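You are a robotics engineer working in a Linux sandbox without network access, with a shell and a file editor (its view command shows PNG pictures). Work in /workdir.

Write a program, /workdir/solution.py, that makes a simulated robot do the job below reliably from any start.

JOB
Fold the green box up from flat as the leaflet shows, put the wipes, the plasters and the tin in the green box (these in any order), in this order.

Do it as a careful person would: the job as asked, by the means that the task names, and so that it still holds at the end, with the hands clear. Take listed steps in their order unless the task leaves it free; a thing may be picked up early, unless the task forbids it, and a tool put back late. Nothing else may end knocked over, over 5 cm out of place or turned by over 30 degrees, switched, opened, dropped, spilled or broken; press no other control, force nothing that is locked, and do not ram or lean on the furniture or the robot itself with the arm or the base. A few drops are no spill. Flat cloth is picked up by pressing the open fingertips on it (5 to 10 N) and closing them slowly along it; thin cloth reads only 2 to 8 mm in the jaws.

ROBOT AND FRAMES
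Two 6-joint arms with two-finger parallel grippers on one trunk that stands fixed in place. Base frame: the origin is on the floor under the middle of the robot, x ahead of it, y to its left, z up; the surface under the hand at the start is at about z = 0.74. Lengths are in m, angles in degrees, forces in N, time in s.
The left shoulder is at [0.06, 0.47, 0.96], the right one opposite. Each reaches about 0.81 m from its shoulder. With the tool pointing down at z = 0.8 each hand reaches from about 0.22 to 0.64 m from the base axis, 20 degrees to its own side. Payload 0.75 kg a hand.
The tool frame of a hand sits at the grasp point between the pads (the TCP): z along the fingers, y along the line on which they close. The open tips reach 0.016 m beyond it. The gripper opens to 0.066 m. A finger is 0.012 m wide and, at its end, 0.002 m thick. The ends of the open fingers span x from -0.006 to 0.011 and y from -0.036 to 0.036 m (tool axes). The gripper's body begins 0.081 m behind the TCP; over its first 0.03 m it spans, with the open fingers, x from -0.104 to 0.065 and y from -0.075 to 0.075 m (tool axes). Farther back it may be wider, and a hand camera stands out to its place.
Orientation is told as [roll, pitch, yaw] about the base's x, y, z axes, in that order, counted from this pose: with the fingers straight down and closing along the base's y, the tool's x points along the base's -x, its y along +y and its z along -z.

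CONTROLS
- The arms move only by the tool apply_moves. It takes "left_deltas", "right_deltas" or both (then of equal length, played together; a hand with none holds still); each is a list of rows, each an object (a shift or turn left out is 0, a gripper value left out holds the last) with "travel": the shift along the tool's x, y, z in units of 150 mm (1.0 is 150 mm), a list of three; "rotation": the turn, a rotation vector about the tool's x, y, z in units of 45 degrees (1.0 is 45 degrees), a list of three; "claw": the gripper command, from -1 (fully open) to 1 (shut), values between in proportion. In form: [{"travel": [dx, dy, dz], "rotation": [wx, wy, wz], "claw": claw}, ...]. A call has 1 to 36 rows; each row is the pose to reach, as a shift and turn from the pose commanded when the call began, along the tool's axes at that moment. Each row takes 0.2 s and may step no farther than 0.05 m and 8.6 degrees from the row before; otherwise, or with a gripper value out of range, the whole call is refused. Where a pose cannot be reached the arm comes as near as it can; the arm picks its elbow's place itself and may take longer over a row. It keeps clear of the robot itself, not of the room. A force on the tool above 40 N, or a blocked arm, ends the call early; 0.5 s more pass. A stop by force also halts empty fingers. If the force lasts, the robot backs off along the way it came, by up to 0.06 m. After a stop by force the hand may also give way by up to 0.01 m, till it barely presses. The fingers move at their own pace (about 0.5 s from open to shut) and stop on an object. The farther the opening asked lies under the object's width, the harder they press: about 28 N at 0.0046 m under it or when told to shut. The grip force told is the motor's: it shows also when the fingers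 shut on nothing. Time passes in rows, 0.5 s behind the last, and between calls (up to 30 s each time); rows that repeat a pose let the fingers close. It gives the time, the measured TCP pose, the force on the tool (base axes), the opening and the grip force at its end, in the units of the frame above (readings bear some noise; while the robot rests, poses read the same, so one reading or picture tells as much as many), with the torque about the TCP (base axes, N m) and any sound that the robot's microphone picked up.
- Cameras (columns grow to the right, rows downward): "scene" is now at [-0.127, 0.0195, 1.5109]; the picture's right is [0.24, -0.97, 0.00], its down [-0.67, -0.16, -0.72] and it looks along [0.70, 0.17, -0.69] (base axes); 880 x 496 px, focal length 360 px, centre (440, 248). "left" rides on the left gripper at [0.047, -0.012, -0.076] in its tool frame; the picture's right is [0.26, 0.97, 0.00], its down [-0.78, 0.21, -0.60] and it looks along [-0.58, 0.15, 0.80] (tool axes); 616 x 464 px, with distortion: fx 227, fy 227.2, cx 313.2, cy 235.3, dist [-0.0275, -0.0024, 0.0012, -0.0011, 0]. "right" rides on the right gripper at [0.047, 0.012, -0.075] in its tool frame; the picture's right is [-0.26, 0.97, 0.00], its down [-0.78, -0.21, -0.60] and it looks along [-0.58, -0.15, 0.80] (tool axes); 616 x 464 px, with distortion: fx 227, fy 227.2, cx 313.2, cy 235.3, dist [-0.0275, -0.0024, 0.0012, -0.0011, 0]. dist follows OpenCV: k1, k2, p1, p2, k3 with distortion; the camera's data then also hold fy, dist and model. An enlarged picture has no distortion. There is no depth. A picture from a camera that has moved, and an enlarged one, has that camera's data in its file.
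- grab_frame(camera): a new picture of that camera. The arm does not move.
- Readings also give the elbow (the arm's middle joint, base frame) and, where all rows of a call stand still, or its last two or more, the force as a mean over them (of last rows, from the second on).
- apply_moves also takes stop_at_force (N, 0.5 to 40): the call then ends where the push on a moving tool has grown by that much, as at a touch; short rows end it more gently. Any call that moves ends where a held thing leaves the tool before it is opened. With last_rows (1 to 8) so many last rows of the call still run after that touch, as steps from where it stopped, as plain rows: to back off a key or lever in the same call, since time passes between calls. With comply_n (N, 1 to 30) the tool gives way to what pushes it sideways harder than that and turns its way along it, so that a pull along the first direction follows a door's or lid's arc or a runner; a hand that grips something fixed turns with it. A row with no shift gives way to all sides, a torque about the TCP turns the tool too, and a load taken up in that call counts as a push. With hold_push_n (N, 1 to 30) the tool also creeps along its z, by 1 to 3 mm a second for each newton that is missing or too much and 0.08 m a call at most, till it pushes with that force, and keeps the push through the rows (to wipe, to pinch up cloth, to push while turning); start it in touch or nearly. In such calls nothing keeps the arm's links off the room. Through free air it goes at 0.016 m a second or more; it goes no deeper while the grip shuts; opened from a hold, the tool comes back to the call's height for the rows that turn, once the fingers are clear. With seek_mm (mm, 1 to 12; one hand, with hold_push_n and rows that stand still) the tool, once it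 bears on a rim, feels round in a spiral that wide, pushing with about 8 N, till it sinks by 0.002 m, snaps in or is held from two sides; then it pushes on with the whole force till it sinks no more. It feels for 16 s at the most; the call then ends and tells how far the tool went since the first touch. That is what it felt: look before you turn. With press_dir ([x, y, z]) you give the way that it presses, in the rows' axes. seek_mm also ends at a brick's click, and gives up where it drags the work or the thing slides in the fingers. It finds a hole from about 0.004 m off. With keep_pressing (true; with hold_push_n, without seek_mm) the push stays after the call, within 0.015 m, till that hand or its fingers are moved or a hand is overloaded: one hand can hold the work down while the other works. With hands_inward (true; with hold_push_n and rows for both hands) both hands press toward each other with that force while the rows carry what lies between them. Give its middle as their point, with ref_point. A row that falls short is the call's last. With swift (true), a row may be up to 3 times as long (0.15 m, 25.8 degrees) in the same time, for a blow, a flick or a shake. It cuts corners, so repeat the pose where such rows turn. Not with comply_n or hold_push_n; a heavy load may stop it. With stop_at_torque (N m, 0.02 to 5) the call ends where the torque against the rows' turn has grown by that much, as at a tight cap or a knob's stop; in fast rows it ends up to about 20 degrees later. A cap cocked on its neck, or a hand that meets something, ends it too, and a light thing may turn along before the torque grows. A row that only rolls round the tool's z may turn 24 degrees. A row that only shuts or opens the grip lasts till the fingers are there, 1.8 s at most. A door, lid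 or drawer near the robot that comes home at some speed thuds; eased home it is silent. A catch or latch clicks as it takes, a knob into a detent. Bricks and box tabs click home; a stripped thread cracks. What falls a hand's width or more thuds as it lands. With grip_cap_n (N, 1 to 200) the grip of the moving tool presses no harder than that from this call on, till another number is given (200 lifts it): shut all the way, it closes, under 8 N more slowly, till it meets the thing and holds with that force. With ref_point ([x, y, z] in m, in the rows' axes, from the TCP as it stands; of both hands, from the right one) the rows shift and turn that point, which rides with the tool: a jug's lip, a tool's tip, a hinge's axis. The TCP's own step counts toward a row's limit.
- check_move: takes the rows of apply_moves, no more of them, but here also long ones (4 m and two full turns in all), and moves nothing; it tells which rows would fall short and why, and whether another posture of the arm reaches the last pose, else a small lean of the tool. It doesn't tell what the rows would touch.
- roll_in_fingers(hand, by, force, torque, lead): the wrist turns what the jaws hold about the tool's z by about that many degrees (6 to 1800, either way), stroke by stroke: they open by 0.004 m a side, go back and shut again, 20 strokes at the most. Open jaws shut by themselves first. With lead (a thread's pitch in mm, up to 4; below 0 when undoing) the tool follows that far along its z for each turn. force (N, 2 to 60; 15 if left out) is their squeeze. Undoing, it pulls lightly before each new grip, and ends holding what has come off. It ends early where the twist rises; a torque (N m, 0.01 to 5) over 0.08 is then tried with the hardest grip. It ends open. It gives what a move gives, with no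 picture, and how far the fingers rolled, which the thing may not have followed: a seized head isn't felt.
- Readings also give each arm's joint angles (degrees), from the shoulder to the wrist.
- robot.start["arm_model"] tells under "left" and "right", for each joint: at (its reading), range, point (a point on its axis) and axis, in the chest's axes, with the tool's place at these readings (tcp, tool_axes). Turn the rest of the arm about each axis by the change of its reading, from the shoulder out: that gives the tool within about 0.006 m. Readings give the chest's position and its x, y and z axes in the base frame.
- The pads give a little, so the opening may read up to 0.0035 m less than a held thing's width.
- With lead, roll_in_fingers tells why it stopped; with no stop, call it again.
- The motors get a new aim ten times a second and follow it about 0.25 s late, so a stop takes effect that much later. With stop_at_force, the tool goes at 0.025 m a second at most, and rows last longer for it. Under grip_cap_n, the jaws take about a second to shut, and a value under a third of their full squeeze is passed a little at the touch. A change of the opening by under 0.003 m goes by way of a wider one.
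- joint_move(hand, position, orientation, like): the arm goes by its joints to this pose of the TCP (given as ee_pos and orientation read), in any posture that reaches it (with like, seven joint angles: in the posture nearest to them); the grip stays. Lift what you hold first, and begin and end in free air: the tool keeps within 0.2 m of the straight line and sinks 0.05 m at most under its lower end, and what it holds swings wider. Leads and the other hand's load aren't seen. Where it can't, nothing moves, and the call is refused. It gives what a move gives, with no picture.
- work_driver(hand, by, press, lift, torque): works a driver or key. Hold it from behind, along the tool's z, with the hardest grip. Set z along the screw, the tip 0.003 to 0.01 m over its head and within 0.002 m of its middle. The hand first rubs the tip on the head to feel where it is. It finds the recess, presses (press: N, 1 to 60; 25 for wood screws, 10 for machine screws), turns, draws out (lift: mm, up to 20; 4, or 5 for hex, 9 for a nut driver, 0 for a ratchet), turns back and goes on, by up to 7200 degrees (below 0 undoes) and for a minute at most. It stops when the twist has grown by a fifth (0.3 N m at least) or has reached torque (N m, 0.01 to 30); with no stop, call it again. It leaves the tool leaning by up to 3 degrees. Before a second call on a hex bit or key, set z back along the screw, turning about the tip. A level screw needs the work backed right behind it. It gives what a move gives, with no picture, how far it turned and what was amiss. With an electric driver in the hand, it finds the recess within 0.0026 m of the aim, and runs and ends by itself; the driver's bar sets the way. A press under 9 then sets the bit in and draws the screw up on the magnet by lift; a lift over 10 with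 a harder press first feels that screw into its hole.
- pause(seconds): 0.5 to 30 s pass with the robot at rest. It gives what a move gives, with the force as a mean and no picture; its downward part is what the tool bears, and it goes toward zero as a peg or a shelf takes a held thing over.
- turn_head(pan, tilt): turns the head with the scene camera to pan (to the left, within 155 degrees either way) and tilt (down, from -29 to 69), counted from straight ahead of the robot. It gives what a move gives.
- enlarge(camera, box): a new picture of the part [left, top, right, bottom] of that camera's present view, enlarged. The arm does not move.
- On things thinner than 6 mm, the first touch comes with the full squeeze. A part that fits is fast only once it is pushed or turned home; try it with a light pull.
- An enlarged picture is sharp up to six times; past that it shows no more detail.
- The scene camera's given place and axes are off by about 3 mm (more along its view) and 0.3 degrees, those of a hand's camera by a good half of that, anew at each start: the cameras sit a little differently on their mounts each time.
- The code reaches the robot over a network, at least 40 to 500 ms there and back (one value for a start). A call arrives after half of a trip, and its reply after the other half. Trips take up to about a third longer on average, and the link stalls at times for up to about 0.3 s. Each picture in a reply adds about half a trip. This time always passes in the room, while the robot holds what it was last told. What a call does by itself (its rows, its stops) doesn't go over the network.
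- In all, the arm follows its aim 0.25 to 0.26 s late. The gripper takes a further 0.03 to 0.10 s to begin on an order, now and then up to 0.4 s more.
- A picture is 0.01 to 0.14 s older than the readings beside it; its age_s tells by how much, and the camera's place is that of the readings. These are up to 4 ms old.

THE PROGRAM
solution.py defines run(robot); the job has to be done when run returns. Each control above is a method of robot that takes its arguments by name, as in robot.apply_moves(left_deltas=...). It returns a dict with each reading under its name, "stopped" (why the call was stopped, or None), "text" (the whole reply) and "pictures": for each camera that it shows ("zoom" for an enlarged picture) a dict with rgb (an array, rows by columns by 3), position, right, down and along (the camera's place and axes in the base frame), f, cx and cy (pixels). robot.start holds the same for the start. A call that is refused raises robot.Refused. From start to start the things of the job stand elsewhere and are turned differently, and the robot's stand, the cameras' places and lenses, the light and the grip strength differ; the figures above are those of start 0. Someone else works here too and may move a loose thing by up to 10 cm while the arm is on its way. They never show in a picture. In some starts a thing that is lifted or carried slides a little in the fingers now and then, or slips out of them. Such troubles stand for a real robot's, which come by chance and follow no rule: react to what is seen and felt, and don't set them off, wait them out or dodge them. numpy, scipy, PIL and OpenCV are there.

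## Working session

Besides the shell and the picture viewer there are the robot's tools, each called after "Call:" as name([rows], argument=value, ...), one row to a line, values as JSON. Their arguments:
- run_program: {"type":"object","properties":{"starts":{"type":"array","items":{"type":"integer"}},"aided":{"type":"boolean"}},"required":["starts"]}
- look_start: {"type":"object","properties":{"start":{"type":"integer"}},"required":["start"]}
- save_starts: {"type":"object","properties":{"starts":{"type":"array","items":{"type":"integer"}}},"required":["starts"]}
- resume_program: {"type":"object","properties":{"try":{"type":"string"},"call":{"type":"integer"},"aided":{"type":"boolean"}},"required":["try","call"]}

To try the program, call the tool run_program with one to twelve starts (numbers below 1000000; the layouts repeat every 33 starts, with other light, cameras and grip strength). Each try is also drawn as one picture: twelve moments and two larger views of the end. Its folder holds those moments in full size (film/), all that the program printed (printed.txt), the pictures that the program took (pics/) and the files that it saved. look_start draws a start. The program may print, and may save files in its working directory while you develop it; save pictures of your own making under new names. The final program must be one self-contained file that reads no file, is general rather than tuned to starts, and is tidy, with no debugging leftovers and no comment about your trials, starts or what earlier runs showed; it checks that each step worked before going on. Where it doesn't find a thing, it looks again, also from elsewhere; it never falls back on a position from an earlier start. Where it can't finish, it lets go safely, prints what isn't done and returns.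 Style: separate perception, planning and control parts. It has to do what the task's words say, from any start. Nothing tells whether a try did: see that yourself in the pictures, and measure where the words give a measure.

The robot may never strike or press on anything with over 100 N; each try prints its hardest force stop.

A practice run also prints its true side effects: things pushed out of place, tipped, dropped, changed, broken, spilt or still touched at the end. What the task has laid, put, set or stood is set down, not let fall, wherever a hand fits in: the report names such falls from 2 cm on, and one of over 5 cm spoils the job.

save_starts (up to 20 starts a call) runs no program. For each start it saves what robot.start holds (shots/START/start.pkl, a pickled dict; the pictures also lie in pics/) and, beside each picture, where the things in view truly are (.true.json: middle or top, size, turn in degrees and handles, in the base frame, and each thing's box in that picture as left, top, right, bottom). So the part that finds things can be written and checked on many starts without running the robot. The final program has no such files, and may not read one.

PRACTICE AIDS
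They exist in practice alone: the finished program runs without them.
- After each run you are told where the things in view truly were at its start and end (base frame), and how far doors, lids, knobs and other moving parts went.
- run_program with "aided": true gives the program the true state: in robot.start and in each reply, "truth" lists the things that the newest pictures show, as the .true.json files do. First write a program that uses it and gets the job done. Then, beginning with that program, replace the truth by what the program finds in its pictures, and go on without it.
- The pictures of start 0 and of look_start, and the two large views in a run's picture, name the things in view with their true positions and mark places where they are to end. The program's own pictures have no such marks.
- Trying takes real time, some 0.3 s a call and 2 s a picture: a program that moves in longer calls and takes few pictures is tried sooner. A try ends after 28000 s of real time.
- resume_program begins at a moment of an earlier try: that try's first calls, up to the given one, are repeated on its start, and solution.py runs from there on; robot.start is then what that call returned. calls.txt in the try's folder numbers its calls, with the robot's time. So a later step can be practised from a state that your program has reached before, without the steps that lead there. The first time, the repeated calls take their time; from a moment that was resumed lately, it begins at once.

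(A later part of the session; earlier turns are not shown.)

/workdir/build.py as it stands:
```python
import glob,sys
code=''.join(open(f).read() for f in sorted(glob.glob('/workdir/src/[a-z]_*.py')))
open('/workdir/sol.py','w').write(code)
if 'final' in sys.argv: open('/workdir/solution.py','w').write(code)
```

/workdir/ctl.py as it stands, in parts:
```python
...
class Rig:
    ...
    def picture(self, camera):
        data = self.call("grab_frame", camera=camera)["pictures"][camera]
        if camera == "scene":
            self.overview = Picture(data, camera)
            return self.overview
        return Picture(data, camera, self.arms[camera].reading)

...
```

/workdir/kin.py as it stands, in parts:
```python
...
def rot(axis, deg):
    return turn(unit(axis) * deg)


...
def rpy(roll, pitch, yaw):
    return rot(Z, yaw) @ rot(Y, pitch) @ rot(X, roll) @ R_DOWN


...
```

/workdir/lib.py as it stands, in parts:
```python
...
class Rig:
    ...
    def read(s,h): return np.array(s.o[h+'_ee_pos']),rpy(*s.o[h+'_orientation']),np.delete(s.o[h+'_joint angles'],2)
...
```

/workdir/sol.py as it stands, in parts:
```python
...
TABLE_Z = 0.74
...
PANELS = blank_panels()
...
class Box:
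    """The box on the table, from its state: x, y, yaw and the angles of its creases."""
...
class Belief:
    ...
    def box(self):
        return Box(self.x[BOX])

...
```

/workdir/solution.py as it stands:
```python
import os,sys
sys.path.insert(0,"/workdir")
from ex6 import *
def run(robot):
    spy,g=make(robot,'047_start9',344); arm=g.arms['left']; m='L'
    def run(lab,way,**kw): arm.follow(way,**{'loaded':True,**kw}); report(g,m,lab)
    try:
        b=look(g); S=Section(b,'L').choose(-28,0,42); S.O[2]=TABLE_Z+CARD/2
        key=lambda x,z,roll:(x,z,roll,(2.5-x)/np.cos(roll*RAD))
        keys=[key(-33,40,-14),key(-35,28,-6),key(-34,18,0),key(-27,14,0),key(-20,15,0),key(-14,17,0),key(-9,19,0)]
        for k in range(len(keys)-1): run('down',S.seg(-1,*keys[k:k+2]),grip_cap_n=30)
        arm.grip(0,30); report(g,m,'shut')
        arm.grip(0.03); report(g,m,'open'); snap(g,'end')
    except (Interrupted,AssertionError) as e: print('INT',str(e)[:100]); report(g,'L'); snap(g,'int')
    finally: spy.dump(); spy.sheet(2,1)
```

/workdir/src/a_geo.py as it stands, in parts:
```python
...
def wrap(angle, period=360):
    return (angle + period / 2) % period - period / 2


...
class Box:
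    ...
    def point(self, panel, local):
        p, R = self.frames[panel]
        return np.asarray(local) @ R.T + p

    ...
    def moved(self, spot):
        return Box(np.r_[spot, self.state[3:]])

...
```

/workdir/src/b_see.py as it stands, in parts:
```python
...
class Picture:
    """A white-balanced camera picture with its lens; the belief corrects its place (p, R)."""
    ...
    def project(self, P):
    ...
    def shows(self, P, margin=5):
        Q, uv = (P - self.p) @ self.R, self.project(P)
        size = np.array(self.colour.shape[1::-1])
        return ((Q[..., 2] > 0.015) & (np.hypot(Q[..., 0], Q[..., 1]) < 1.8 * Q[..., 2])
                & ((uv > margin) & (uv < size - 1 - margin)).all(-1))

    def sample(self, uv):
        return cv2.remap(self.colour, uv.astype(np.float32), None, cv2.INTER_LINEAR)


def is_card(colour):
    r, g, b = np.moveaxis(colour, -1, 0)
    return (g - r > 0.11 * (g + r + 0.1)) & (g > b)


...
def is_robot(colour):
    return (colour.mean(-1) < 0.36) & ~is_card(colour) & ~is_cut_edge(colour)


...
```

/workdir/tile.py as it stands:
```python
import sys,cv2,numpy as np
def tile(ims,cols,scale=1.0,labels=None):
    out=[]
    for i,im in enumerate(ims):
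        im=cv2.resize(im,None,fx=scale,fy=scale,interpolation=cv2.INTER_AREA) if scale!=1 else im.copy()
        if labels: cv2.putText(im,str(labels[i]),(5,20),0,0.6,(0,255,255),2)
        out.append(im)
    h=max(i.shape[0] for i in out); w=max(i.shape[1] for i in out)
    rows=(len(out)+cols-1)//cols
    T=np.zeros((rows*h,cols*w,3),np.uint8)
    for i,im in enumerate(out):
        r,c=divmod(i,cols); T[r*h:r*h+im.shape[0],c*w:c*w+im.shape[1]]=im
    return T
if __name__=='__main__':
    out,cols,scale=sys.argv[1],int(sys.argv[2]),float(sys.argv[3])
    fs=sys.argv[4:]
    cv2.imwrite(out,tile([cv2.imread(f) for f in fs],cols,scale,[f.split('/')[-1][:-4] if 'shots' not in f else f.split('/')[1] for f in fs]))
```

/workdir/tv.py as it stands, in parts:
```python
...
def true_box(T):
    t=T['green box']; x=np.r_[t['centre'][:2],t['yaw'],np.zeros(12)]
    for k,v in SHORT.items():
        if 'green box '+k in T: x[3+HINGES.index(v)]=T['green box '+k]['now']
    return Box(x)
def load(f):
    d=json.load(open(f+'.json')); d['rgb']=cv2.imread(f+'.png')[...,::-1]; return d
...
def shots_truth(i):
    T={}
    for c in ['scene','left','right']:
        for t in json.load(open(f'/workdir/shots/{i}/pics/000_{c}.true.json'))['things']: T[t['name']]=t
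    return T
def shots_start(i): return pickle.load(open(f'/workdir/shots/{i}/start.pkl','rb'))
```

```bash
cd /workdir; cat > top.py <<'E'
import sys
from tv import *
def top(i,s=0.004):
    d=shots_start(i)['pictures']['scene']; pic=Picture(d,'scene')
    yy,xx=np.meshgrid(np.arange(0.85,-0.55,-s),np.arange(1.05,0.1,-s))
    im=cv2.remap(np.ascontiguousarray(d['rgb'][...,::-1]),pic.project(np.stack([xx,yy,0*xx+0.74],-1)).astype('f4'),None,1)
    px=lambda x,y:(int((0.85-y)/s),int((1.05-x)/s))
    for r in (0.6,0.69): cv2.circle(im,px(0.06,-0.47),int(r/s),(0,0,255),1)
    cv2.circle(im,px(0.06,0.47),int(0.6/s),(255,0,0),1)
    cv2.line(im,px(0.25,1),px(0.25,-1),(0,255,255),1)
    return im,px
if __name__=='__main__':
    ids=[int(a) for a in sys.argv[1:]]
    cv2.imwrite('v/a.png',tile([top(i)[0] for i in ids],5,1,[str(i) for i in ids]))
E
python3 build.py; python3 top.py 0 1 2 3 4 5 6 7 8 9 10 11 12 13 14 15 16 17 21 31; python3 - <<'E'
from tv import *
for i in range(33):
    T=shots_truth(i); s=shots_start(i)
    print(i,T['green box']['centre'][:2],T['green box']['yaw'],[ (k,v['centre'][:2] if 'centre' in v else v.get('top'),v.get('yaw')) for k,v in T.items() if k in('wipes',)], s['head pan, tilt'], np.round(s['left_ee_pos'],2),np.round(s['right_ee_pos'],2))
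print([ (k,v) for k,v in shots_truth(0).items() if not k.startswith('green box ')])
E
```

```text
0 [0.318, 0.36] -45.0 [('wipes', [0.413, 0.022], -51.0)] [13.7, 43.7] [0.34 0.41 1.08] [0.29 0.04 0.99]
1 [0.261, 0.209] -53.0 [('wipes', [0.376, -0.088], -48.0)] [4.5, 48.5] [0.42 0.34 1.05] [ 0.35 -0.04  0.99]
2 [0.281, 0.187] -63.0 [('wipes', [0.522, -0.015], 139.0)] [5.6, 55.3] [0.4  0.27 1.05] [ 0.27 -0.09  1.06]
3 [0.263, 0.208] -67.0 [('wipes', [0.457, -0.091], -46.0)] [10.9, 52.3] [0.34 0.25 1.11] [ 0.35 -0.05  0.99]
4 [0.316, 0.185] -75.0 [('wipes', [0.42, -0.117], -45.0)] [14.9, 63.8] [0.3  0.18 1.07] [ 0.35 -0.06  0.99]
5 [0.307, 0.175] -82.0 [('wipes', [0.439, -0.076], -51.0)] [-8.8, 61.2] [0.4  0.28 1.01] [ 0.35 -0.06  0.99]
6 [0.51, 0.05] -92.0 [('wipes', [0.353, -0.259], -96.0)] [-3.0, 50.2] [0.34 0.09 0.99] [ 0.3  -0.19  1.09]
7 [0.375, 0.041] -65.0 [('wipes', [0.259, -0.303], -85.0)] [4.0, 51.5] [0.35 0.02 0.99] [ 0.34 -0.32  1.12]
8 [0.286, 0.255] -63.0 [('wipes', [0.436, -0.078], -53.0)] [21.0, 48.5] [0.36 0.29 1.07] [ 0.35 -0.06  1.03]
9 [0.352, 0.179] -60.0 [('wipes', [0.447, -0.154], -46.0)] [-3.1, 47.3] [0.3  0.18 1.07] [ 0.34 -0.11  1.05]
10 [0.378, -0.051] -125.0 [('wipes', [0.214, -0.338], -89.0)] [-6.5, 65.4] [ 0.29 -0.02  0.99] [ 0.3  -0.37  1.07]
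11 [0.269, 0.182] -65.0 [('wipes', [0.431, -0.063], -61.0)] [24.2, 50.4] [0.3  0.19 1.12] [ 0.29 -0.04  1.05]
12 [0.311, 0.237] -68.0 [('wipes', [0.48, -0.043], -46.0)] [23.9, 56.5] [0.39 0.33 1.04] [ 0.28 -0.05  1.05]
13 [0.319, 0.101] -13.0 [('wipes', [0.473, -0.18], -43.0)] [10.7, 53.0] [0.33 0.11 1.04] [ 0.33 -0.13  0.99]
14 [0.303, 0.196] -57.0 [('wipes', [0.599, -0.086], 126.0)] [-16.5, 59.0] [0.36 0.21 1.05] [ 0.27 -0.11  1.08]
15 [0.458, 0.102] -83.0 [('wipes', [0.41, -0.241], -96.0)] [-5.3, 49.3] [0.35 0.06 0.99] [ 0.43 -0.31  1.02]
16 [0.296, 0.216] -21.0 [('wipes', [0.427, -0.072], -44.0)] [16.0, 58.7] [0.32 0.27 1.07] [ 0.35 -0.06  0.99]
17 [0.274, 0.273] -59.0 [('wipes', [0.437, -0.004], -48.0)] [12.1, 48.0] [0.33 0.39 1.09] [ 0.29 -0.02  1.06]
18 [0.299, 0.182] -81.0 [('wipes', [0.43, -0.078], -51.0)] [2.5, 59.7] [0.3  0.18 1.11] [ 0.28 -0.07  1.05]
19 [0.329, 0.167] -80.0 [('wipes', [0.453, -0.155], -56.0)] [-12.9, 60.4] [0.26 0.13 1.09] [ 0.33 -0.14  0.99]
20 [0.281, 0.18] -8.0 [('wipes', [0.438, -0.088], -49.0)] [1.4, 60.7] [0.3 0.2 1.1] [ 0.28 -0.05  1.06]
21 [0.34, 0.219] -77.0 [('wipes', [0.464, -0.096], -52.0)] [7.9, 54.0] [0.3  0.19 1.11] [ 0.35 -0.05  0.99]
22 [0.297, 0.245] -31.0 [('wipes', [0.471, -0.099], -47.0)] [23.9, 54.3] [0.37 0.25 1.05] [ 0.35 -0.02  0.99]
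23 [0.321, 0.165] -71.0 [('wipes', [0.454, -0.176], -47.0)] [-1.1, 51.9] [0.32 0.14 1.05] [ 0.33 -0.13  1.06]
24 [0.303, 0.175] -72.0 [('wipes', [0.453, -0.158], -54.0)] [-5.7, 51.2] [0.35 0.22 1.02] [ 0.32 -0.14  0.99]
25 [0.339, 0.281] -53.0 [('wipes', [0.507, -0.059], -50.0)] [10.2, 60.4] [0.38 0.34 1.12] [ 0.35 -0.03  0.99]
26 [0.272, 0.066] -33.0 [('wipes', [0.451, -0.155], -53.0)] [-7.2, 57.4] [0.33 0.13 0.99] [ 0.3  -0.18  1.09]
27 [0.313, 0.228] -29.0 [('wipes', [0.42, -0.064], -52.0)] [-8.9, 48.6] [0.34 0.24 1.04] [ 0.29 -0.03  1.07]
28 [0.309, 0.104] -64.0 [('wipes', [0.456, -0.154], -47.0)] [-16.6, 48.6] [0.32 0.14 1.03] [ 0.31 -0.17  1.07]
29 [0.346, 0.206] -21.0 [('wipes', [0.563, 0.017], 129.0)] [1.9, 48.1] [0.3  0.18 1.11] [ 0.28 -0.07  1.06]
30 [0.297, 0.153] -39.0 [('wipes', [0.464, -0.169], -46.0)] [20.2, 59.0] [0.32 0.16 1.07] [ 0.33 -0.11  1.05]
31 [0.274, 0.317] -59.0 [('wipes', [0.407, 0.023], -44.0)] [3.4, 60.1] [0.33 0.4  1.09] [ 0.4  -0.47  1.04]
32 [0.267, 0.181] -26.0 [('wipes', [0.451, -0.091], -46.0)] [25.8, 65.8] [0.44 0.37 1.03] [ 0.34 -0.07  0.99]
[('green box', {'name': 'green box', 'centre': [0.318, 0.36, 0.741], 'size': [0.196, 0.123, 0.003], 'yaw': -45.0, 'tilt': 0, 'foot_top_z': [0.74, 0.743], 'box': [466, -26, 651, 177]}), ('wipes', {'name': 'wipes', 'centre': [0.413, 0.022, 0.762], 'size': [0.086, 0.046, 0.03], 'yaw': -51.0, 'tilt': 0, 'foot_top_z': [0.747, 0.777], 'box': [294, 180, 352, 243]}), ('plasters', {'name': 'plasters', 'centre': [0.471, 0.076, 0.759], 'size': [0.07, 0.042, 0.024], 'yaw': -48.0, 'tilt': 0, 'foot_top_z': [0.747, 0.771], 'box': [339, 210, 387, 258]}), ('tin', {'name': 'tin', 'centre': [0.53, 0.13, 0.761], 'size': [0.05, 0.05, 0.028], 'yaw': -47.0, 'tilt': 0, 'foot_top_z': [0.747, 0.775], 'box': [382, 240, 413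, 272]}), ('small bamboo board', {'name': 'small bamboo board', 'centre': [0.475, 0.079, 0.743], 'size': [0.11, 0.25, 0.007], 'yaw': -47.0, 'tilt': 0, 'foot_top_z': [0.74, 0.747], 'box': [284, 166, 421, 278]})]
```

View /workdir/v/a.png

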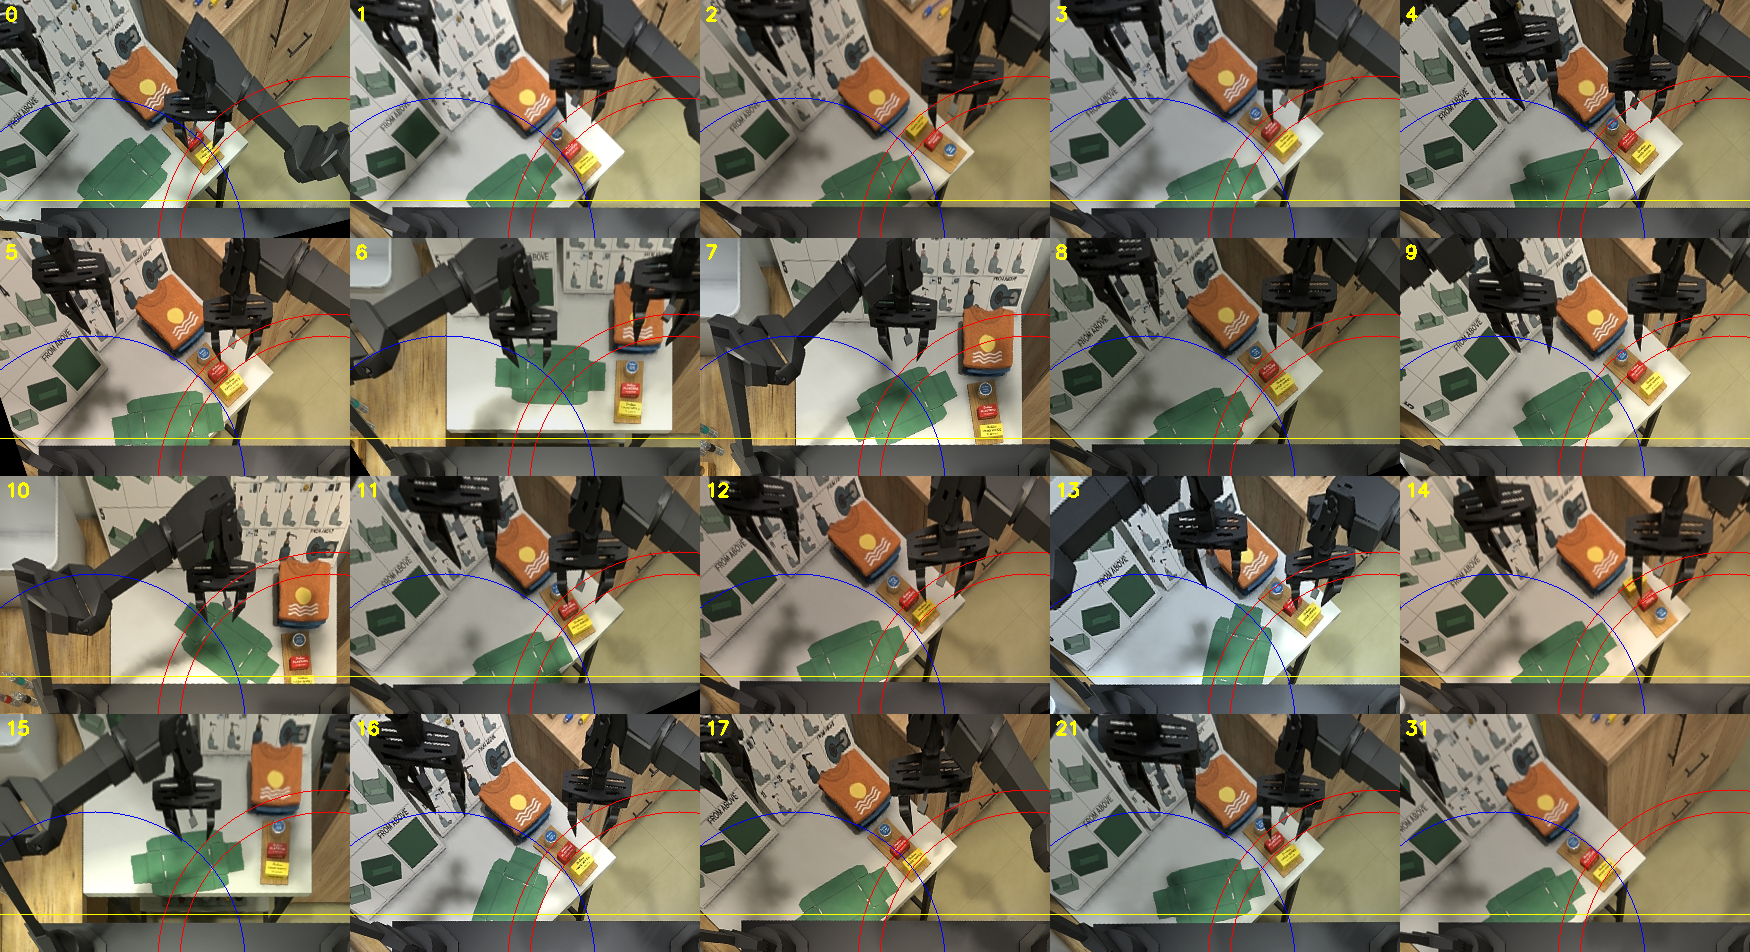

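```bash
cd /workdir
cat > src/c_find.py <<'E'


CELL = 0.005
GRID = np.stack(np.meshgrid(np.arange(-0.1, 1.0, CELL), np.arange(-0.7, 0.9, CELL), [TABLE_Z], indexing="ij"), -1)[:, :, 0]
DECK_SHADOW = 0.2


def cell_of(P):
    return (P[..., :2] - GRID[0, 0, :2]) / CELL


def morph(mask, operation, radius):
    size = 2 * round(radius / CELL) + 1
    disc = cv2.getStructuringElement(cv2.MORPH_ELLIPSE, (size, size))
    return cv2.morphologyEx(mask.astype(np.uint8), operation, disc) > 0


def large_patches(mask, area):
    labels, stats = cv2.connectedComponentsWithStats(mask.astype(np.uint8), connectivity=4)[1:3]
    return mask & (stats[labels, cv2.CC_STAT_AREA] * CELL ** 2 > area)


def distance_to(mask):
    """Distance of each cell from the mask, negative inside it."""
    outside, inside = (cv2.distanceTransform(m.astype(np.uint8), cv2.DIST_L2, 5) for m in (~mask, mask))
    return np.clip((outside - inside) * CELL, -1, 1)


def from_above(pic):
    """The picture laid onto the table's plane, and which cells it shows."""
    return pic.sample(pic.project(GRID)), pic.shows(GRID) & (GRID[..., 0] > DECK_SHADOW)


def silhouette(box, pic):
    """The cells of the table's plane that the box covers in the picture."""
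    mask = np.zeros(GRID.shape[:2], np.uint8)
    for name, panel in PANELS.items():
        ray = box.point(name, panel["corners"]) - pic.p
        cells = cell_of(pic.p + ray * (TABLE_Z - pic.p[2]) / ray[:, 2:])
        cv2.fillConvexPoly(mask, np.round(cells[:, ::-1] * 16).astype(np.int32), 1, shift=4)
    return morph(mask, cv2.MORPH_CLOSE, CELL)


def search_box(box, pic, turns, within):
    """The place (x, y, yaw) near the box's own where its shape best covers the green in the picture."""
    colour, shown = from_above(pic)
    green = np.where(is_card(colour), 1.0, np.where(is_robot(colour), 0.0, -1.0)) * shown
    half = round(0.26 / CELL)
    green = np.pad(green, half).astype(np.float32)
    i, j = np.round(cell_of(box.p)).astype(int)
    near, found = np.linalg.norm(GRID - box.p, axis=-1) < within, []
    for yaw in box.yaw + turns:
        shape = silhouette(box.moved([*GRID[i, j, :2], yaw]), pic)
        template = np.pad(2.0 * shape - morph(shape, cv2.MORPH_DILATE, 0.015), half)
        template = template[i:i + 2 * half + 1, j:j + 2 * half + 1].astype(np.float32)
        score = np.where(near, cv2.matchTemplate(green, template, cv2.TM_CCORR), -np.inf)
        found.append((score.max(), *GRID.reshape(-1, 3)[score.argmax(), :2], yaw))
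    return np.array(max(found)[1:])


class TableMap:
    """Distances on the table's plane: to low things, to tall things, and to the end of the free table top."""

    def __init__(self, pic, box):
        colour, shown = from_above(pic)
        light, covered = colour.mean(-1), morph(silhouette(box, pic), cv2.MORPH_DILATE, 0.015)
        tint = np.ptp(colour, axis=-1) / (light + 0.05)
        pale = shown & (tint < 0.2) & ~is_robot(colour)
        marked = np.abs(light - cv2.GaussianBlur(light, (0, 0), 1.2)) > 0.025 * light
        plain = morph(pale & ~marked | covered, cv2.MORPH_OPEN, 0.03)
        labels = cv2.connectedComponents(plain.astype(np.uint8), connectivity=4)[1]
        table = labels == labels[tuple(np.round(cell_of(box.p)).astype(int))]
        table = morph(table, cv2.MORPH_DILATE, 0.01) & (pale | covered)
        red, green, blue = np.moveaxis(colour, -1, 0)
        coloured = shown & ~is_robot(colour) & ((red > 1.2 * green) | (blue > 1.3 * red) | (tint > 0.7))
        low = morph(morph(coloured & ~covered, cv2.MORPH_CLOSE, 0.01), cv2.MORPH_OPEN, 0.01)
        printed = morph((pale | shown & is_card(colour)) & ~table & ~low, cv2.MORPH_CLOSE, 0.01)
        tall = large_patches(morph(printed, cv2.MORPH_OPEN, 0.03), 0.035)
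        self.to_low, self.to_tall, self.to_rim = distance_to(low), distance_to(tall), distance_to(~table)
E
cat > t1.py <<'E'
from tv import *
import sys
ims=[];ids=range(int(sys.argv[1]),int(sys.argv[2]))
for i in ids:
    d=shots_start(i)['pictures']['scene']; pic=Picture(d,'scene'); tb=true_box(shots_truth(i)); t=time.time()
    b=Box(np.r_[0.35,0.15,-45,np.zeros(12)]); s=search_box(b,pic,np.arange(-90,90,4),0.4); b=b.moved(s); t1=time.time()-t
    m=TableMap(pic,b); e=s-tb.state[:3]; print(i,(e[:2]*1000).round(),wrap(e[2],180),'%.2f %.2f'%(t1,time.time()-t),end=' | ')
    im=np.clip(from_above(pic)[0][...,::-1]*180,0,255)
    for mask,c in((m.to_low<0,(0,0,255)),(m.to_tall<0,(255,0,255)),(m.to_rim>0,(0,255,0))): im[mask]=im[mask]*0.6+np.array(c)*0.4
    ims.append(np.ascontiguousarray(im[::-1,::-1].astype('u1'))[:180])
cv2.imwrite('v/a.png',tile(ims,6,1,[str(i) for i in ids]))
E
python3 build.py; python3 t1.py 0 33
```

```text
0 [2. 0.] 2.0 0.14 0.16 | 1 [-1. -4.] 2.0 0.13 0.15 | 2 [-1.  3.] 0.0 0.12 0.14 | 3 [-3.  2.] 0.0 0.12 0.14 | 4 [-6.  0.] 0.0 0.11 0.14 | 5 [-2.  5.] -1.0 0.12 0.15 | 6 [-5.  5.] 1.0 0.12 0.14 | 7 [0. 4.] 2.0 0.13 0.15 | 8 [4. 5.] 0.0 0.12 0.15 | 9 [3. 1.] 1.0 0.12 0.14 | 10 [ 2. -4.] -2.0 0.12 0.15 | 11 [-4.  3.] 2.0 0.11 0.13 | 12 [4. 3.] 1.0 0.12 0.14 | 13 [-4.  4.] -2.0 0.11 0.14 | 14 [-3.  4.] 2.0 0.12 0.14 | 15 [-3. -2.] 0.0 0.11 0.13 | 16 [-1. -1.] -2.0 0.11 0.13 | 17 [6. 2.] 0.0 0.10 0.12 | 18 [ 1. -2.] 2.0 0.15 0.18 | 19 [-4. -7.] 1.0 0.13 0.15 | 20 [-6.  5.] 1.0 0.13 0.16 | 21 [-5. -4.] 2.0 0.12 0.15 | 22 [-2.  0.] 0.0 0.11 0.13 | 23 [-11.  -5.] 0.0 0.11 0.14 | 24 [-8.  5.] 1.0 0.12 0.15 | 25 [ 1. -1.] -2.0 0.13 0.15 | 26 [-2.  4.] 2.0 0.11 0.13 | 27 [-3. -3.] 2.0 0.11 0.13 | 28 [ 1. -9.] 1.0 0.12 0.14 | 29 [-6. -1.] 2.0 0.11 0.13 |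 30 [8. 2.] 0.0 0.11 0.13 | 31 [-9.  8.] 0.0 0.12 0.14 | 32 [-2. -1.] -1.0 0.11 0.13 | 
```

View /workdir/v/a.png

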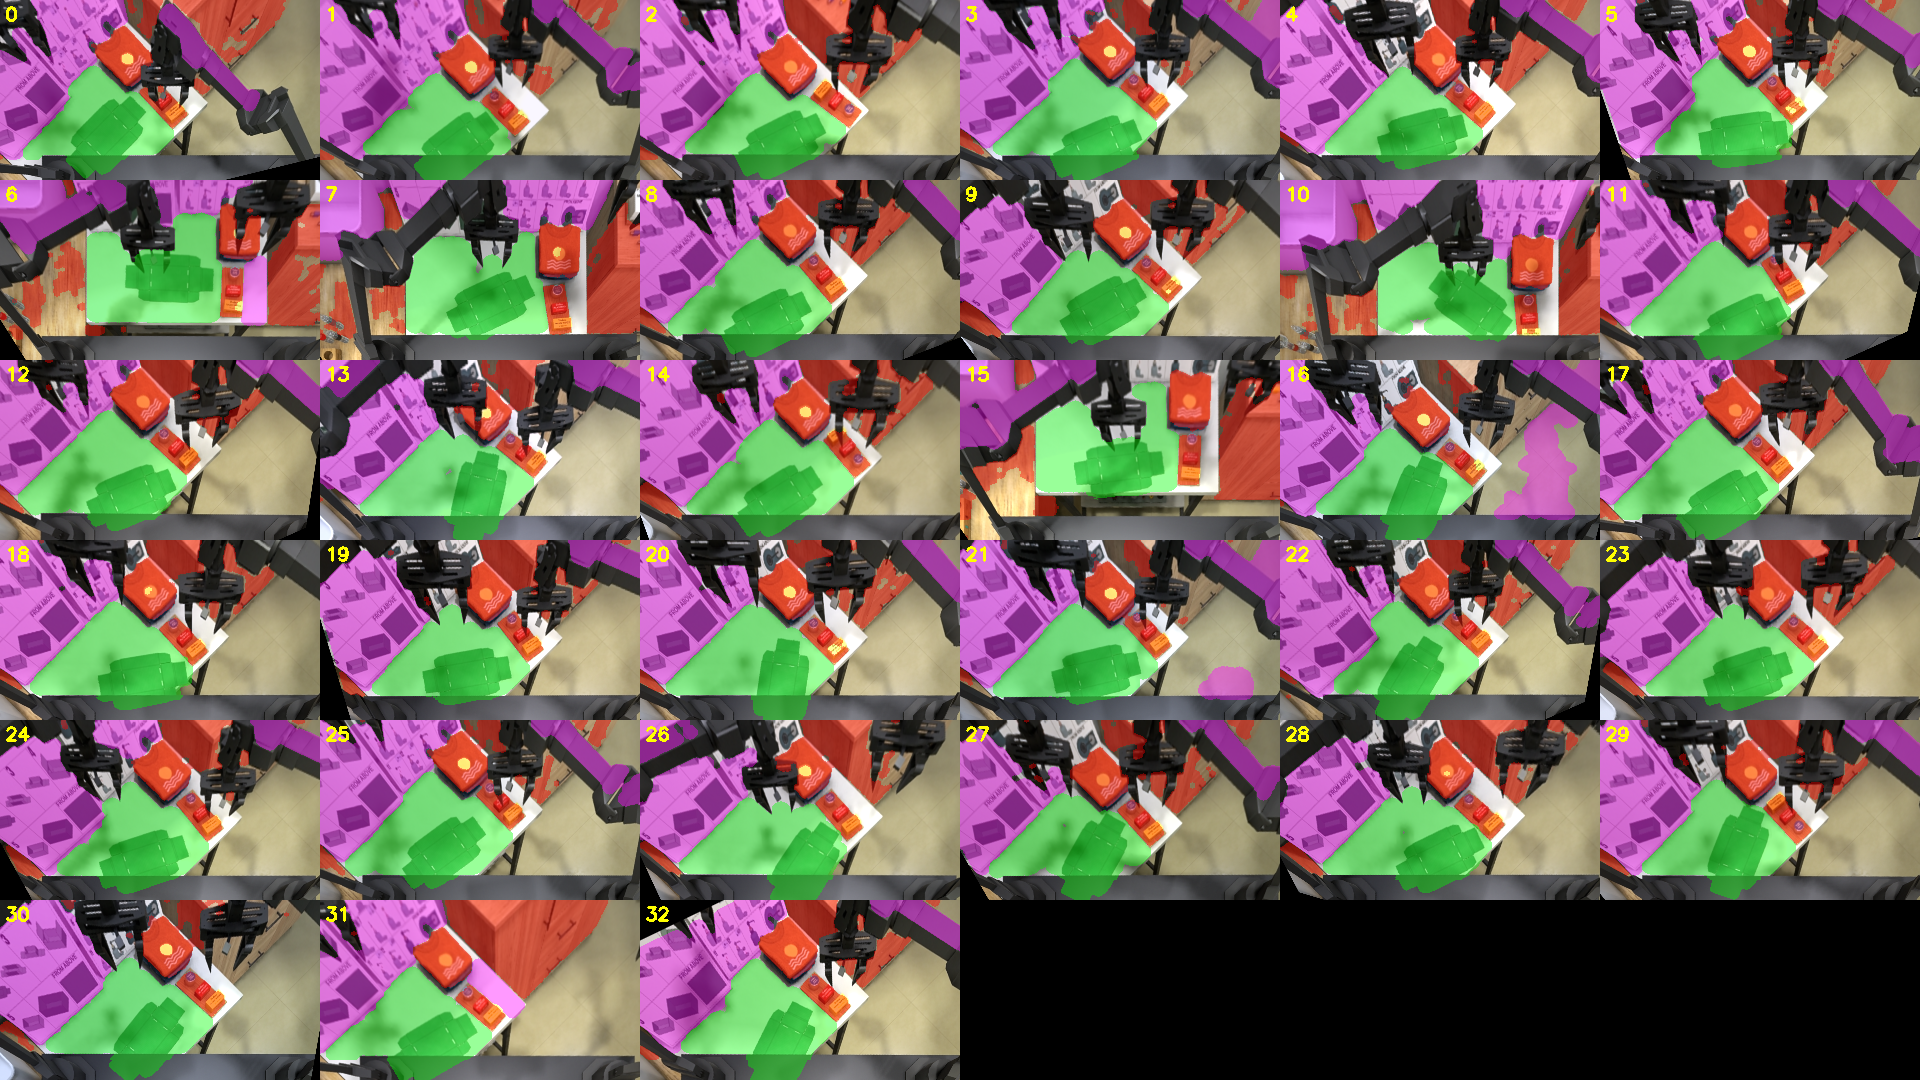

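```bash
cd /workdir; python3 - <<'E'
import re
s=open('src/c_find.py').read()
s=s.replace('''        tall = large_patches(morph(printed, cv2.MORPH_OPEN, 0.03), 0.035)
''','''        patches = cv2.connectedComponents(morph(printed, cv2.MORPH_OPEN, 0.03).astype(np.uint8))[1]
        inner = np.where(morph(patches > 0, cv2.MORPH_ERODE, 0.02), patches, 0)
        marks = np.bincount(inner.ravel(), (marked & (light > 0.55)).ravel(), patches.max() + 1)
        tall = (patches > 0) & (marks[patches] * CELL ** 2 > 0.003)
''')
s=re.sub(r'def large_patches.*?\n\n\n','',s,flags=re.S)
open('src/c_find.py','w').write(s)
E
python3 build.py; python3 t1.py 0 33 >/dev/null; cat runs/046_start9/printed.txt | cut -c1-200 | head -30; cat runs/018_start9/printed.txt | cut -c1-220 | head -30;  cat runs/047_start9/printed.txt | cut -c1-200 | head -40; python3 - <<'E'
import pickle,glob,sys
from kin import *
from dev import *
for c in range(262,320,2):
    try: d,T=pickle.load(open(f'runs/046_start9/st/{c}.pkl','rb'))
    except Exception as e: continue
    r=d['readings']; b=T['green box']; R=rot(Z,b['yaw']).T@rpy(*r['left_orientation']); p=rot(Z,b['yaw']).T@(np.array(r['left_ee_pos'])-b['centre'])
    print(c,(p*1000).round(),'x',R[:,0].round(2),'z',R[:,2].round(2),r['left_gripper_width'],b['tilt'],np.round(r['left_joint angles']))
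E
```

```text
314 tipfold 92.2/77.7/79.9|1.8/31/8 | [0.386, 0.19, 0.741] -116.0 t0 F=77.6 B=80.7 LF=77 RF=74.8 LB=74.9 RB=76 Lo=39.2 Lt=1.3 Ro=41.6 Rt=1.1 Ri=1.1
Traceback (most recent call last):
  File "solution.py", line 9, in run
    b=look(g); r.swing(*hold_pose(b,'R',20,110,18,66)); hold_ears(g,'R',18); print(spy.truth()); snap(g,'held',None)
               ~~~~~~~^^^^^^^^^^^^^^^^^^^^^^^^^^^^^^^^
  File "/workdir/ctl.py", line 111, in swing
    self.play([(q, opening) for q in qs[1:]], False, False, {})
    ~~~~~~~~~^^^^^^^^^^^^^^^^^^^^^^^^^^^^^^^^^^^^^^^^^^^^^^^^^^
  File "/workdir/ctl.py", line 133, in play
    done += self.send(aims[done:done + 36], options, loaded)
            ~~~~~~~~~^^^^^^^^^^^^^^^^^^^^^^^^^^^^^^^^^^^^^^^
  File "/workdir/ctl.py", line 157, in send
    self.take_over()
    ~~~~~~~~~~~~~~^^
  File "/workdir/ctl.py", line 82, in take_over
    self.rig.call("joint_move", hand=self.hand, position=position, orientation=orientation,
    ~~~~~~~~~~~~~^^^^^^^^^^^^^^^^^^^^^^^^^^^^^^^^^^^^^^^^^^^^^^^^^^^^^^^^^^^^^^^^^^^^^^^^^^
  File "/workdir/ctl.py", line 178, in call
    reply = getattr(self.robot, name)(**arguments)
  File "/workdir/dev.py", line 21, in call
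    s.dump(); o=f(**kw); s.calls+=1; s.note(o)
                ~^^^^^^
time: 290.8
left_ee_pos: [0.3958, 0.2525, 0.9135]
left_orientation: [0.4, 0.9, -30.0]
left_wrist_force: [-2.6, 1.2, -0.2]
left_wrist_torque: [-0.03, -0.02, -0.01]
left_gripper_width: 0.0242
left_grip_force: 0.1
left_joint angles: [33.1, 13.9, 0.0, 100.5, -0.4, 66.6, 3.3]
left_elbow: [0.1682, 0.3974,
   snap start | [0.36, 0.241, 0.741] -54.0 t0 F=80.8 B=80.5 LF=-1.1 RF=74.7 LB=-1.2 RB=75.7
slide | [0.378, 0.25, 0.741] -125.0 t0 F=80.8 B=80 LF=-1.1 RF=74.7 LB=-1.2 RB=75.6
ear -0.7/80.7|1.8/31/0 148.4/84|2.1/31/5 y-131 86.8/81.4|2.0/31/1 -> | [0.366, 0.251, 0.741] -130.0 t0 F=81.5 B=80 LF=77.8 RF=74.6 LB=-1.2 RB=75.5
   snap LF | [0.366, 0.251, 0.741] -130.0 t0 F=81.5 B=80 LF=77.8 RF=74.6 LB=-1.2 RB=75.5
ear -1.6/79.4|1.7/31/-0 143.1/79.7|1.7/31/1 y-119 80.1/79.6|1.7/31/-1 -> | [0.374, 0.23, 0.742] -118.0 t0 F=81.4 B=79.5 LF=77.5 RF=74.6 LB=74.7 RB=75.4 Ro=0.8
   snap LB | [0.374, 0.23, 0.742] -118.0 t0 F=81.4 B=79.5 LF=77.5 RF=74.6 LB=74.7 RB=75.4 Ro=0.8
slide | [0.377, 0.263, 0.741] -124.0 t0 F=81.4 B=79.1 LF=77.5 RF=74.6 LB=74.5 RB=75.4 Ro=0.6
   snap ears | [0.377, 0.263, 0.741] -124.0 t0 F=81.4 B=79.1 LF=77.5 RF=74.6 LB=74.5 RB=75.4 Ro=0.6
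== saved ears at call 229
[array([  20.,   47.,   83.,   37.,   75., -118.]), array([ 46.,  35.,  83.,  -8.,  72., -67.]), array([ 67.,  63.,  50., -42., 110., -43.])]
236 t 383.4 l tip [39.9 66.1 54.3] err [ 0.4  0.4 -2.9] [-0.3  0.6  0. ] F [4.2, -2.3, -0.2] w 0.0017 31.5   | [0.372, 0.253, 0.787] -124.0 t24 F=81.3 B=78.5 LF=77.4 RF=74.4 LB=74.5 RB=75.2 Lt=-0.8 Ro=20.2 Rt=3 Ri=1.5
237 t 385.2 l tip [68.5 63.9 77.8] err [-2.   1.2  1.3] [-0.  -0.1  0.1] F [-1.6, 1.2, 1.0] w 0.0017 31.3   | [0.354, 0.231, 0.823] -124.0 t50 F=79.7 B=79 LF=77.4 RF=75.6 LB=74.5 RB=75 Lt=-0.8 Ro=43.3 Rt=3.9 Ri=2.5
   snap tip | [0.354, 0.231, 0.823] -124.0 t50 F=79.7 B=79 LF=77.4 RF=75.6 LB=74.5 RB=75 Lt=-0.8 Ro=43.2 Rt=3.9 Ri=2.6
240 t 387.8 l tip [100.5  64.3  85.7] err [-0.6  2.5  3.5] [-0.3 -0.   0.1] F [-3.3, 2.5, 0.7] w 0.0017 30.4   | [0.333, 0.201, 0.843] -124.0 t74 F=76.2 B=79.1 LF=77.4 RF=82.6 LB=74.5 RB=83.7 Lt=-0.8 Ro=67.7 Rt=3.9 Ri=2.
241 t 389.5 l tip [133.   66.1  78.7] err [1.1 1.8 5.3] [-0.  -0.2  0.1] F [-3.0, 4.6, 4.6] w 0.0017 30.9   | [0.311, 0.166, 0.845] 56.0 t99 F=76.1 B=78.4 LF=77.4 RF=102.2 LB=74.5 RB=104.9 Lt=-0.8 Ro=93.1 Rt=4.9 Ri=1.5
   snap tip | [0.312, 0.166, 0.845] 55.0 t100 F=76.1 B=77.8 LF=77.4 RF=102.9 LB=74.5 RB=105 Lt=-0.8 Ro=93.3 Rt=4.9 Ri=1.5
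244 t 394.5 l tip [23.6 63.  28.3] err [-3.1  1.2  2.8] [ 0.3 -0.4 -0. ] F [-3.5, 1.5, 1.1] w 0.0017 30.9   | [0.375, 0.263, 0.745] -124.0 t3 F=75.9 B=75.6 LF=77.4 RF=74.2 LB=74.5 RB=75 Lo=1 Ro=45.5 Rt=1.2 Ri=1.3
tipfold | [0.373, 0.261, 0.741] -124.0 t0 F=75.9 B=75.5 LF=77.4 RF=74.2 LB=74.5 RB=75 Ro=45.1 Rt=1.2
   snap end | [0.373, 0.261, 0.741] -124.0 t0 F=75.9 B=75.5 LF=77.4 RF=74.2 LB=74.5 RB=75 Ro=45.1 Rt=1.2
== saved end at call 248
[[  8.2363 -30.2297  55.5098]
 [  7.3446  27.0443  53.775 ]]
327 above tip 7.3 0.2 64.3 w60.1 g0 [-3.8, -4.8, 0.3] FB 77.6 80.7 ears 74.8 76.0 tilt 0
328 (2, 60) tip 7.0 0.6 59.5 w59.0 g0 [-1.1, -1.3, 9.4] FB 77.8 81.2 ears 75.8 77.4 tilt 0
329 (-2, 56) tip 7.6 0.6 58.3 w55.1 g0 [-1.4, -2.4, 8.6] FB 78.9 82.6 ears 75.0 76.9 tilt 0
330 (-5, 50) tip 7.5 0.7 57.1 w49.6 g0 [-3.5, -4.5, 9.0] FB 80.3 83.9 ears 75.6 77.6 tilt 0
331 (-8, 44) tip 5.3 0.6 55.5 w43.5 g0 [-0.8, -2.2, 10.1] FB 82.0 85.9 ears 78.7 81.4 tilt 0
332 (-11, 38) tip 5.1 0.8 54.1 w38.1 g0 [-1.9, -3.7, 11.6] FB 83.9 88.0 ears 79.2 82.2 tilt 0
333 (-14, 33) tip 3.9 1.0 52.0 w32.2 g0 [-0.2, -0.4, 11.4] FB 85.8 89.4 ears 80.5 84.5 tilt 0
| [0.386, 0.19, 0.741] -116.0 t0 F=85.8 B=89.4 LF=79.3 RF=80.5 RB=84.5 Lo=34.8 Lt=1.2 Li=1.2 Ro=34.8 Rt=1 Ri=1.1
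flap 83.47700827586144 60.1318715312853
339 p1  A(-2,85 r21 h3.2) B(63,74 r-18 h55.9) e 4.0 -0.9 w65.6 g0 Fz -1.2 oti 83.8 16.9 15.9 ear 88.7 FB 85.9 89.8 [0.386, 0.19] -116.0 T0
340 p2  A(-30,69 r26 h1.0) B(29,41 r-38 h-13.0) e 7.4 0.7 w65.6 g0 Fz 3.0 oti 90.4 48.7 27.5 ear 90.1 FB 85.9 89.8 [0.386, 0.19] -116.0 T0
341 over  A(-35,66 r30 h0.8) B(5,45 r-13 h-15.7) e 2.4 -1.7 w45.6 g0 Fz 2.4 oti 90.4 54.7 28.3 ear 90.0 FB 85.9 89.8 [0.386, 0.19] -116.0 T0
342 down  A(-37,60 r30 h0.7) B(5,40 r-10 h-21.6) e 2.3 0.1 w45.8 g0 Fz 3.6 oti 90.4 64.4 28.3 ear 90.0 FB 85.9 89.8 [0.386, 0.19] -116.0 T0
343 down  A(-37,50 r31 h1.1) B(3,36 r-2 h-25.1) e 0.2 1.3 w42.0 g0 Fz 1.2 oti 90.4 79.7 28.4 ear 90.0 FB 85.9 89.8 [0.386, 0.19] -116.0 T0
344 down  A(-34,41 r34 h0.8) B(3,32 r7 h-26.4) e -0.7 1.1 w38.3 g0 Fz 1.0 oti 87.8 95.3 28.1 ear 89.3 FB 85.9 89.8 [0.386, 0.19] -116.0 T0
345 down  A(-22,35 r28 h0.7) B(3,31 r17 h-21.7) e -0.5 2.5 w25.0 g4 Fz -1.0 oti 89.0 98.1 48.2 ear 89.4 FB 85.9 89.9 [0.386, 0.189] -116.0 T0
  !! 346 [('stopped in row 2 (left hand)', 'the held thing left the tool; the commanded pose is now the measured one')]
347 down  A(-19,32 r28 h1.6) B(2,31 r20 h-17.9) e -1.5 3.1 w20.9 g1 Fz 1.8 oti 88.9 97.6 59.0 ear 89.4 FB 85.9 89.6 [0.387, 0.19] -117.0 T0
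348 mid  A(-15,32 r27 h0.0) B(2,31 r22 h-16.3) e -2.0 7.5 w17.3 g31 Fz 8.3 oti 89.0 96.5 64.6 ear 89.4 FB 85.9 89.6 [0.388, 0.19] -117.0 T0
349 shut  A(-15,31 r28 h0.1) B(2,31 r22 h-16.3) e -2.1 7.4 w17.4 g30 Fz 9.3 oti 89.0 96.5 64.6 ear 89.4 FB 85.9 89.6 [0.388, 0.19] -117.0 T0
350 open  A(-23,32 r32 h0.6) B(7,31 r16 h-24.9) e -3.4 7.5 w30.1 g1 Fz 1.1 oti 88.5 92.8 55.9 ear 89.4 FB 85.9 89.6 [0.388, 0.19] -117.0 T0
352 end tip 4.1 0.8 52.2 w32.9 g0 [0.7, -0.6, 1.1] FB 85.9 89.6 ears 79.9 84.8 tilt 0
304 [-130.    1.  187.] x [-1.   -0.01 -0.03] z [ 0.03 -0.14 -0.99] 0.0302 0 [ 22.  20.   0.  88.   1.  80. -93.]
306 [-129.    1.  188.] x [-1.   -0.01 -0.03] z [ 0.03 -0.14 -0.99] 0.0302 0 [ 22.  20.   0.  88.   1.  80. -93.]
308 [-12.  63.  33.] x [ 0.79 -0.1  -0.61] z [-0.61 -0.13 -0.78] 0.0302 0 [ 49.  58.   0.  61. -31.  87. 119.]
310 [-12.  64.  34.] x [ 0.79 -0.09 -0.61] z [-0.61 -0.13 -0.78] 0.0018 0 [ 49.  57.   0.  60. -31.  87. 119.]
312 [-11.  64.  34.] x [ 0.79 -0.1  -0.6 ] z [-0.61 -0.12 -0.78] 0.0018 0 [ 49.  57.   0.  60. -31.  87. 119.]
314 [40. 72. 94.] x [ 0.79 -0.11 -0.6 ] z [-0.61 -0.13 -0.78] 0.0296 0 [ 54.  59.   0.  44. -29. 102. 114.]
316 [40. 72. 94.] x [ 0.79 -0.11 -0.6 ] z [-0.61 -0.13 -0.78] 0.0296 0 [ 54.  59.   0.  44. -29. 102. 114.]
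318 [ 40.  74. 144.] x [ 0.79 -0.11 -0.6 ] z [-0.61 -0.12 -0.78] 0.0296 0 [ 54.  57.   0.  40. -31. 108. 111.]
```

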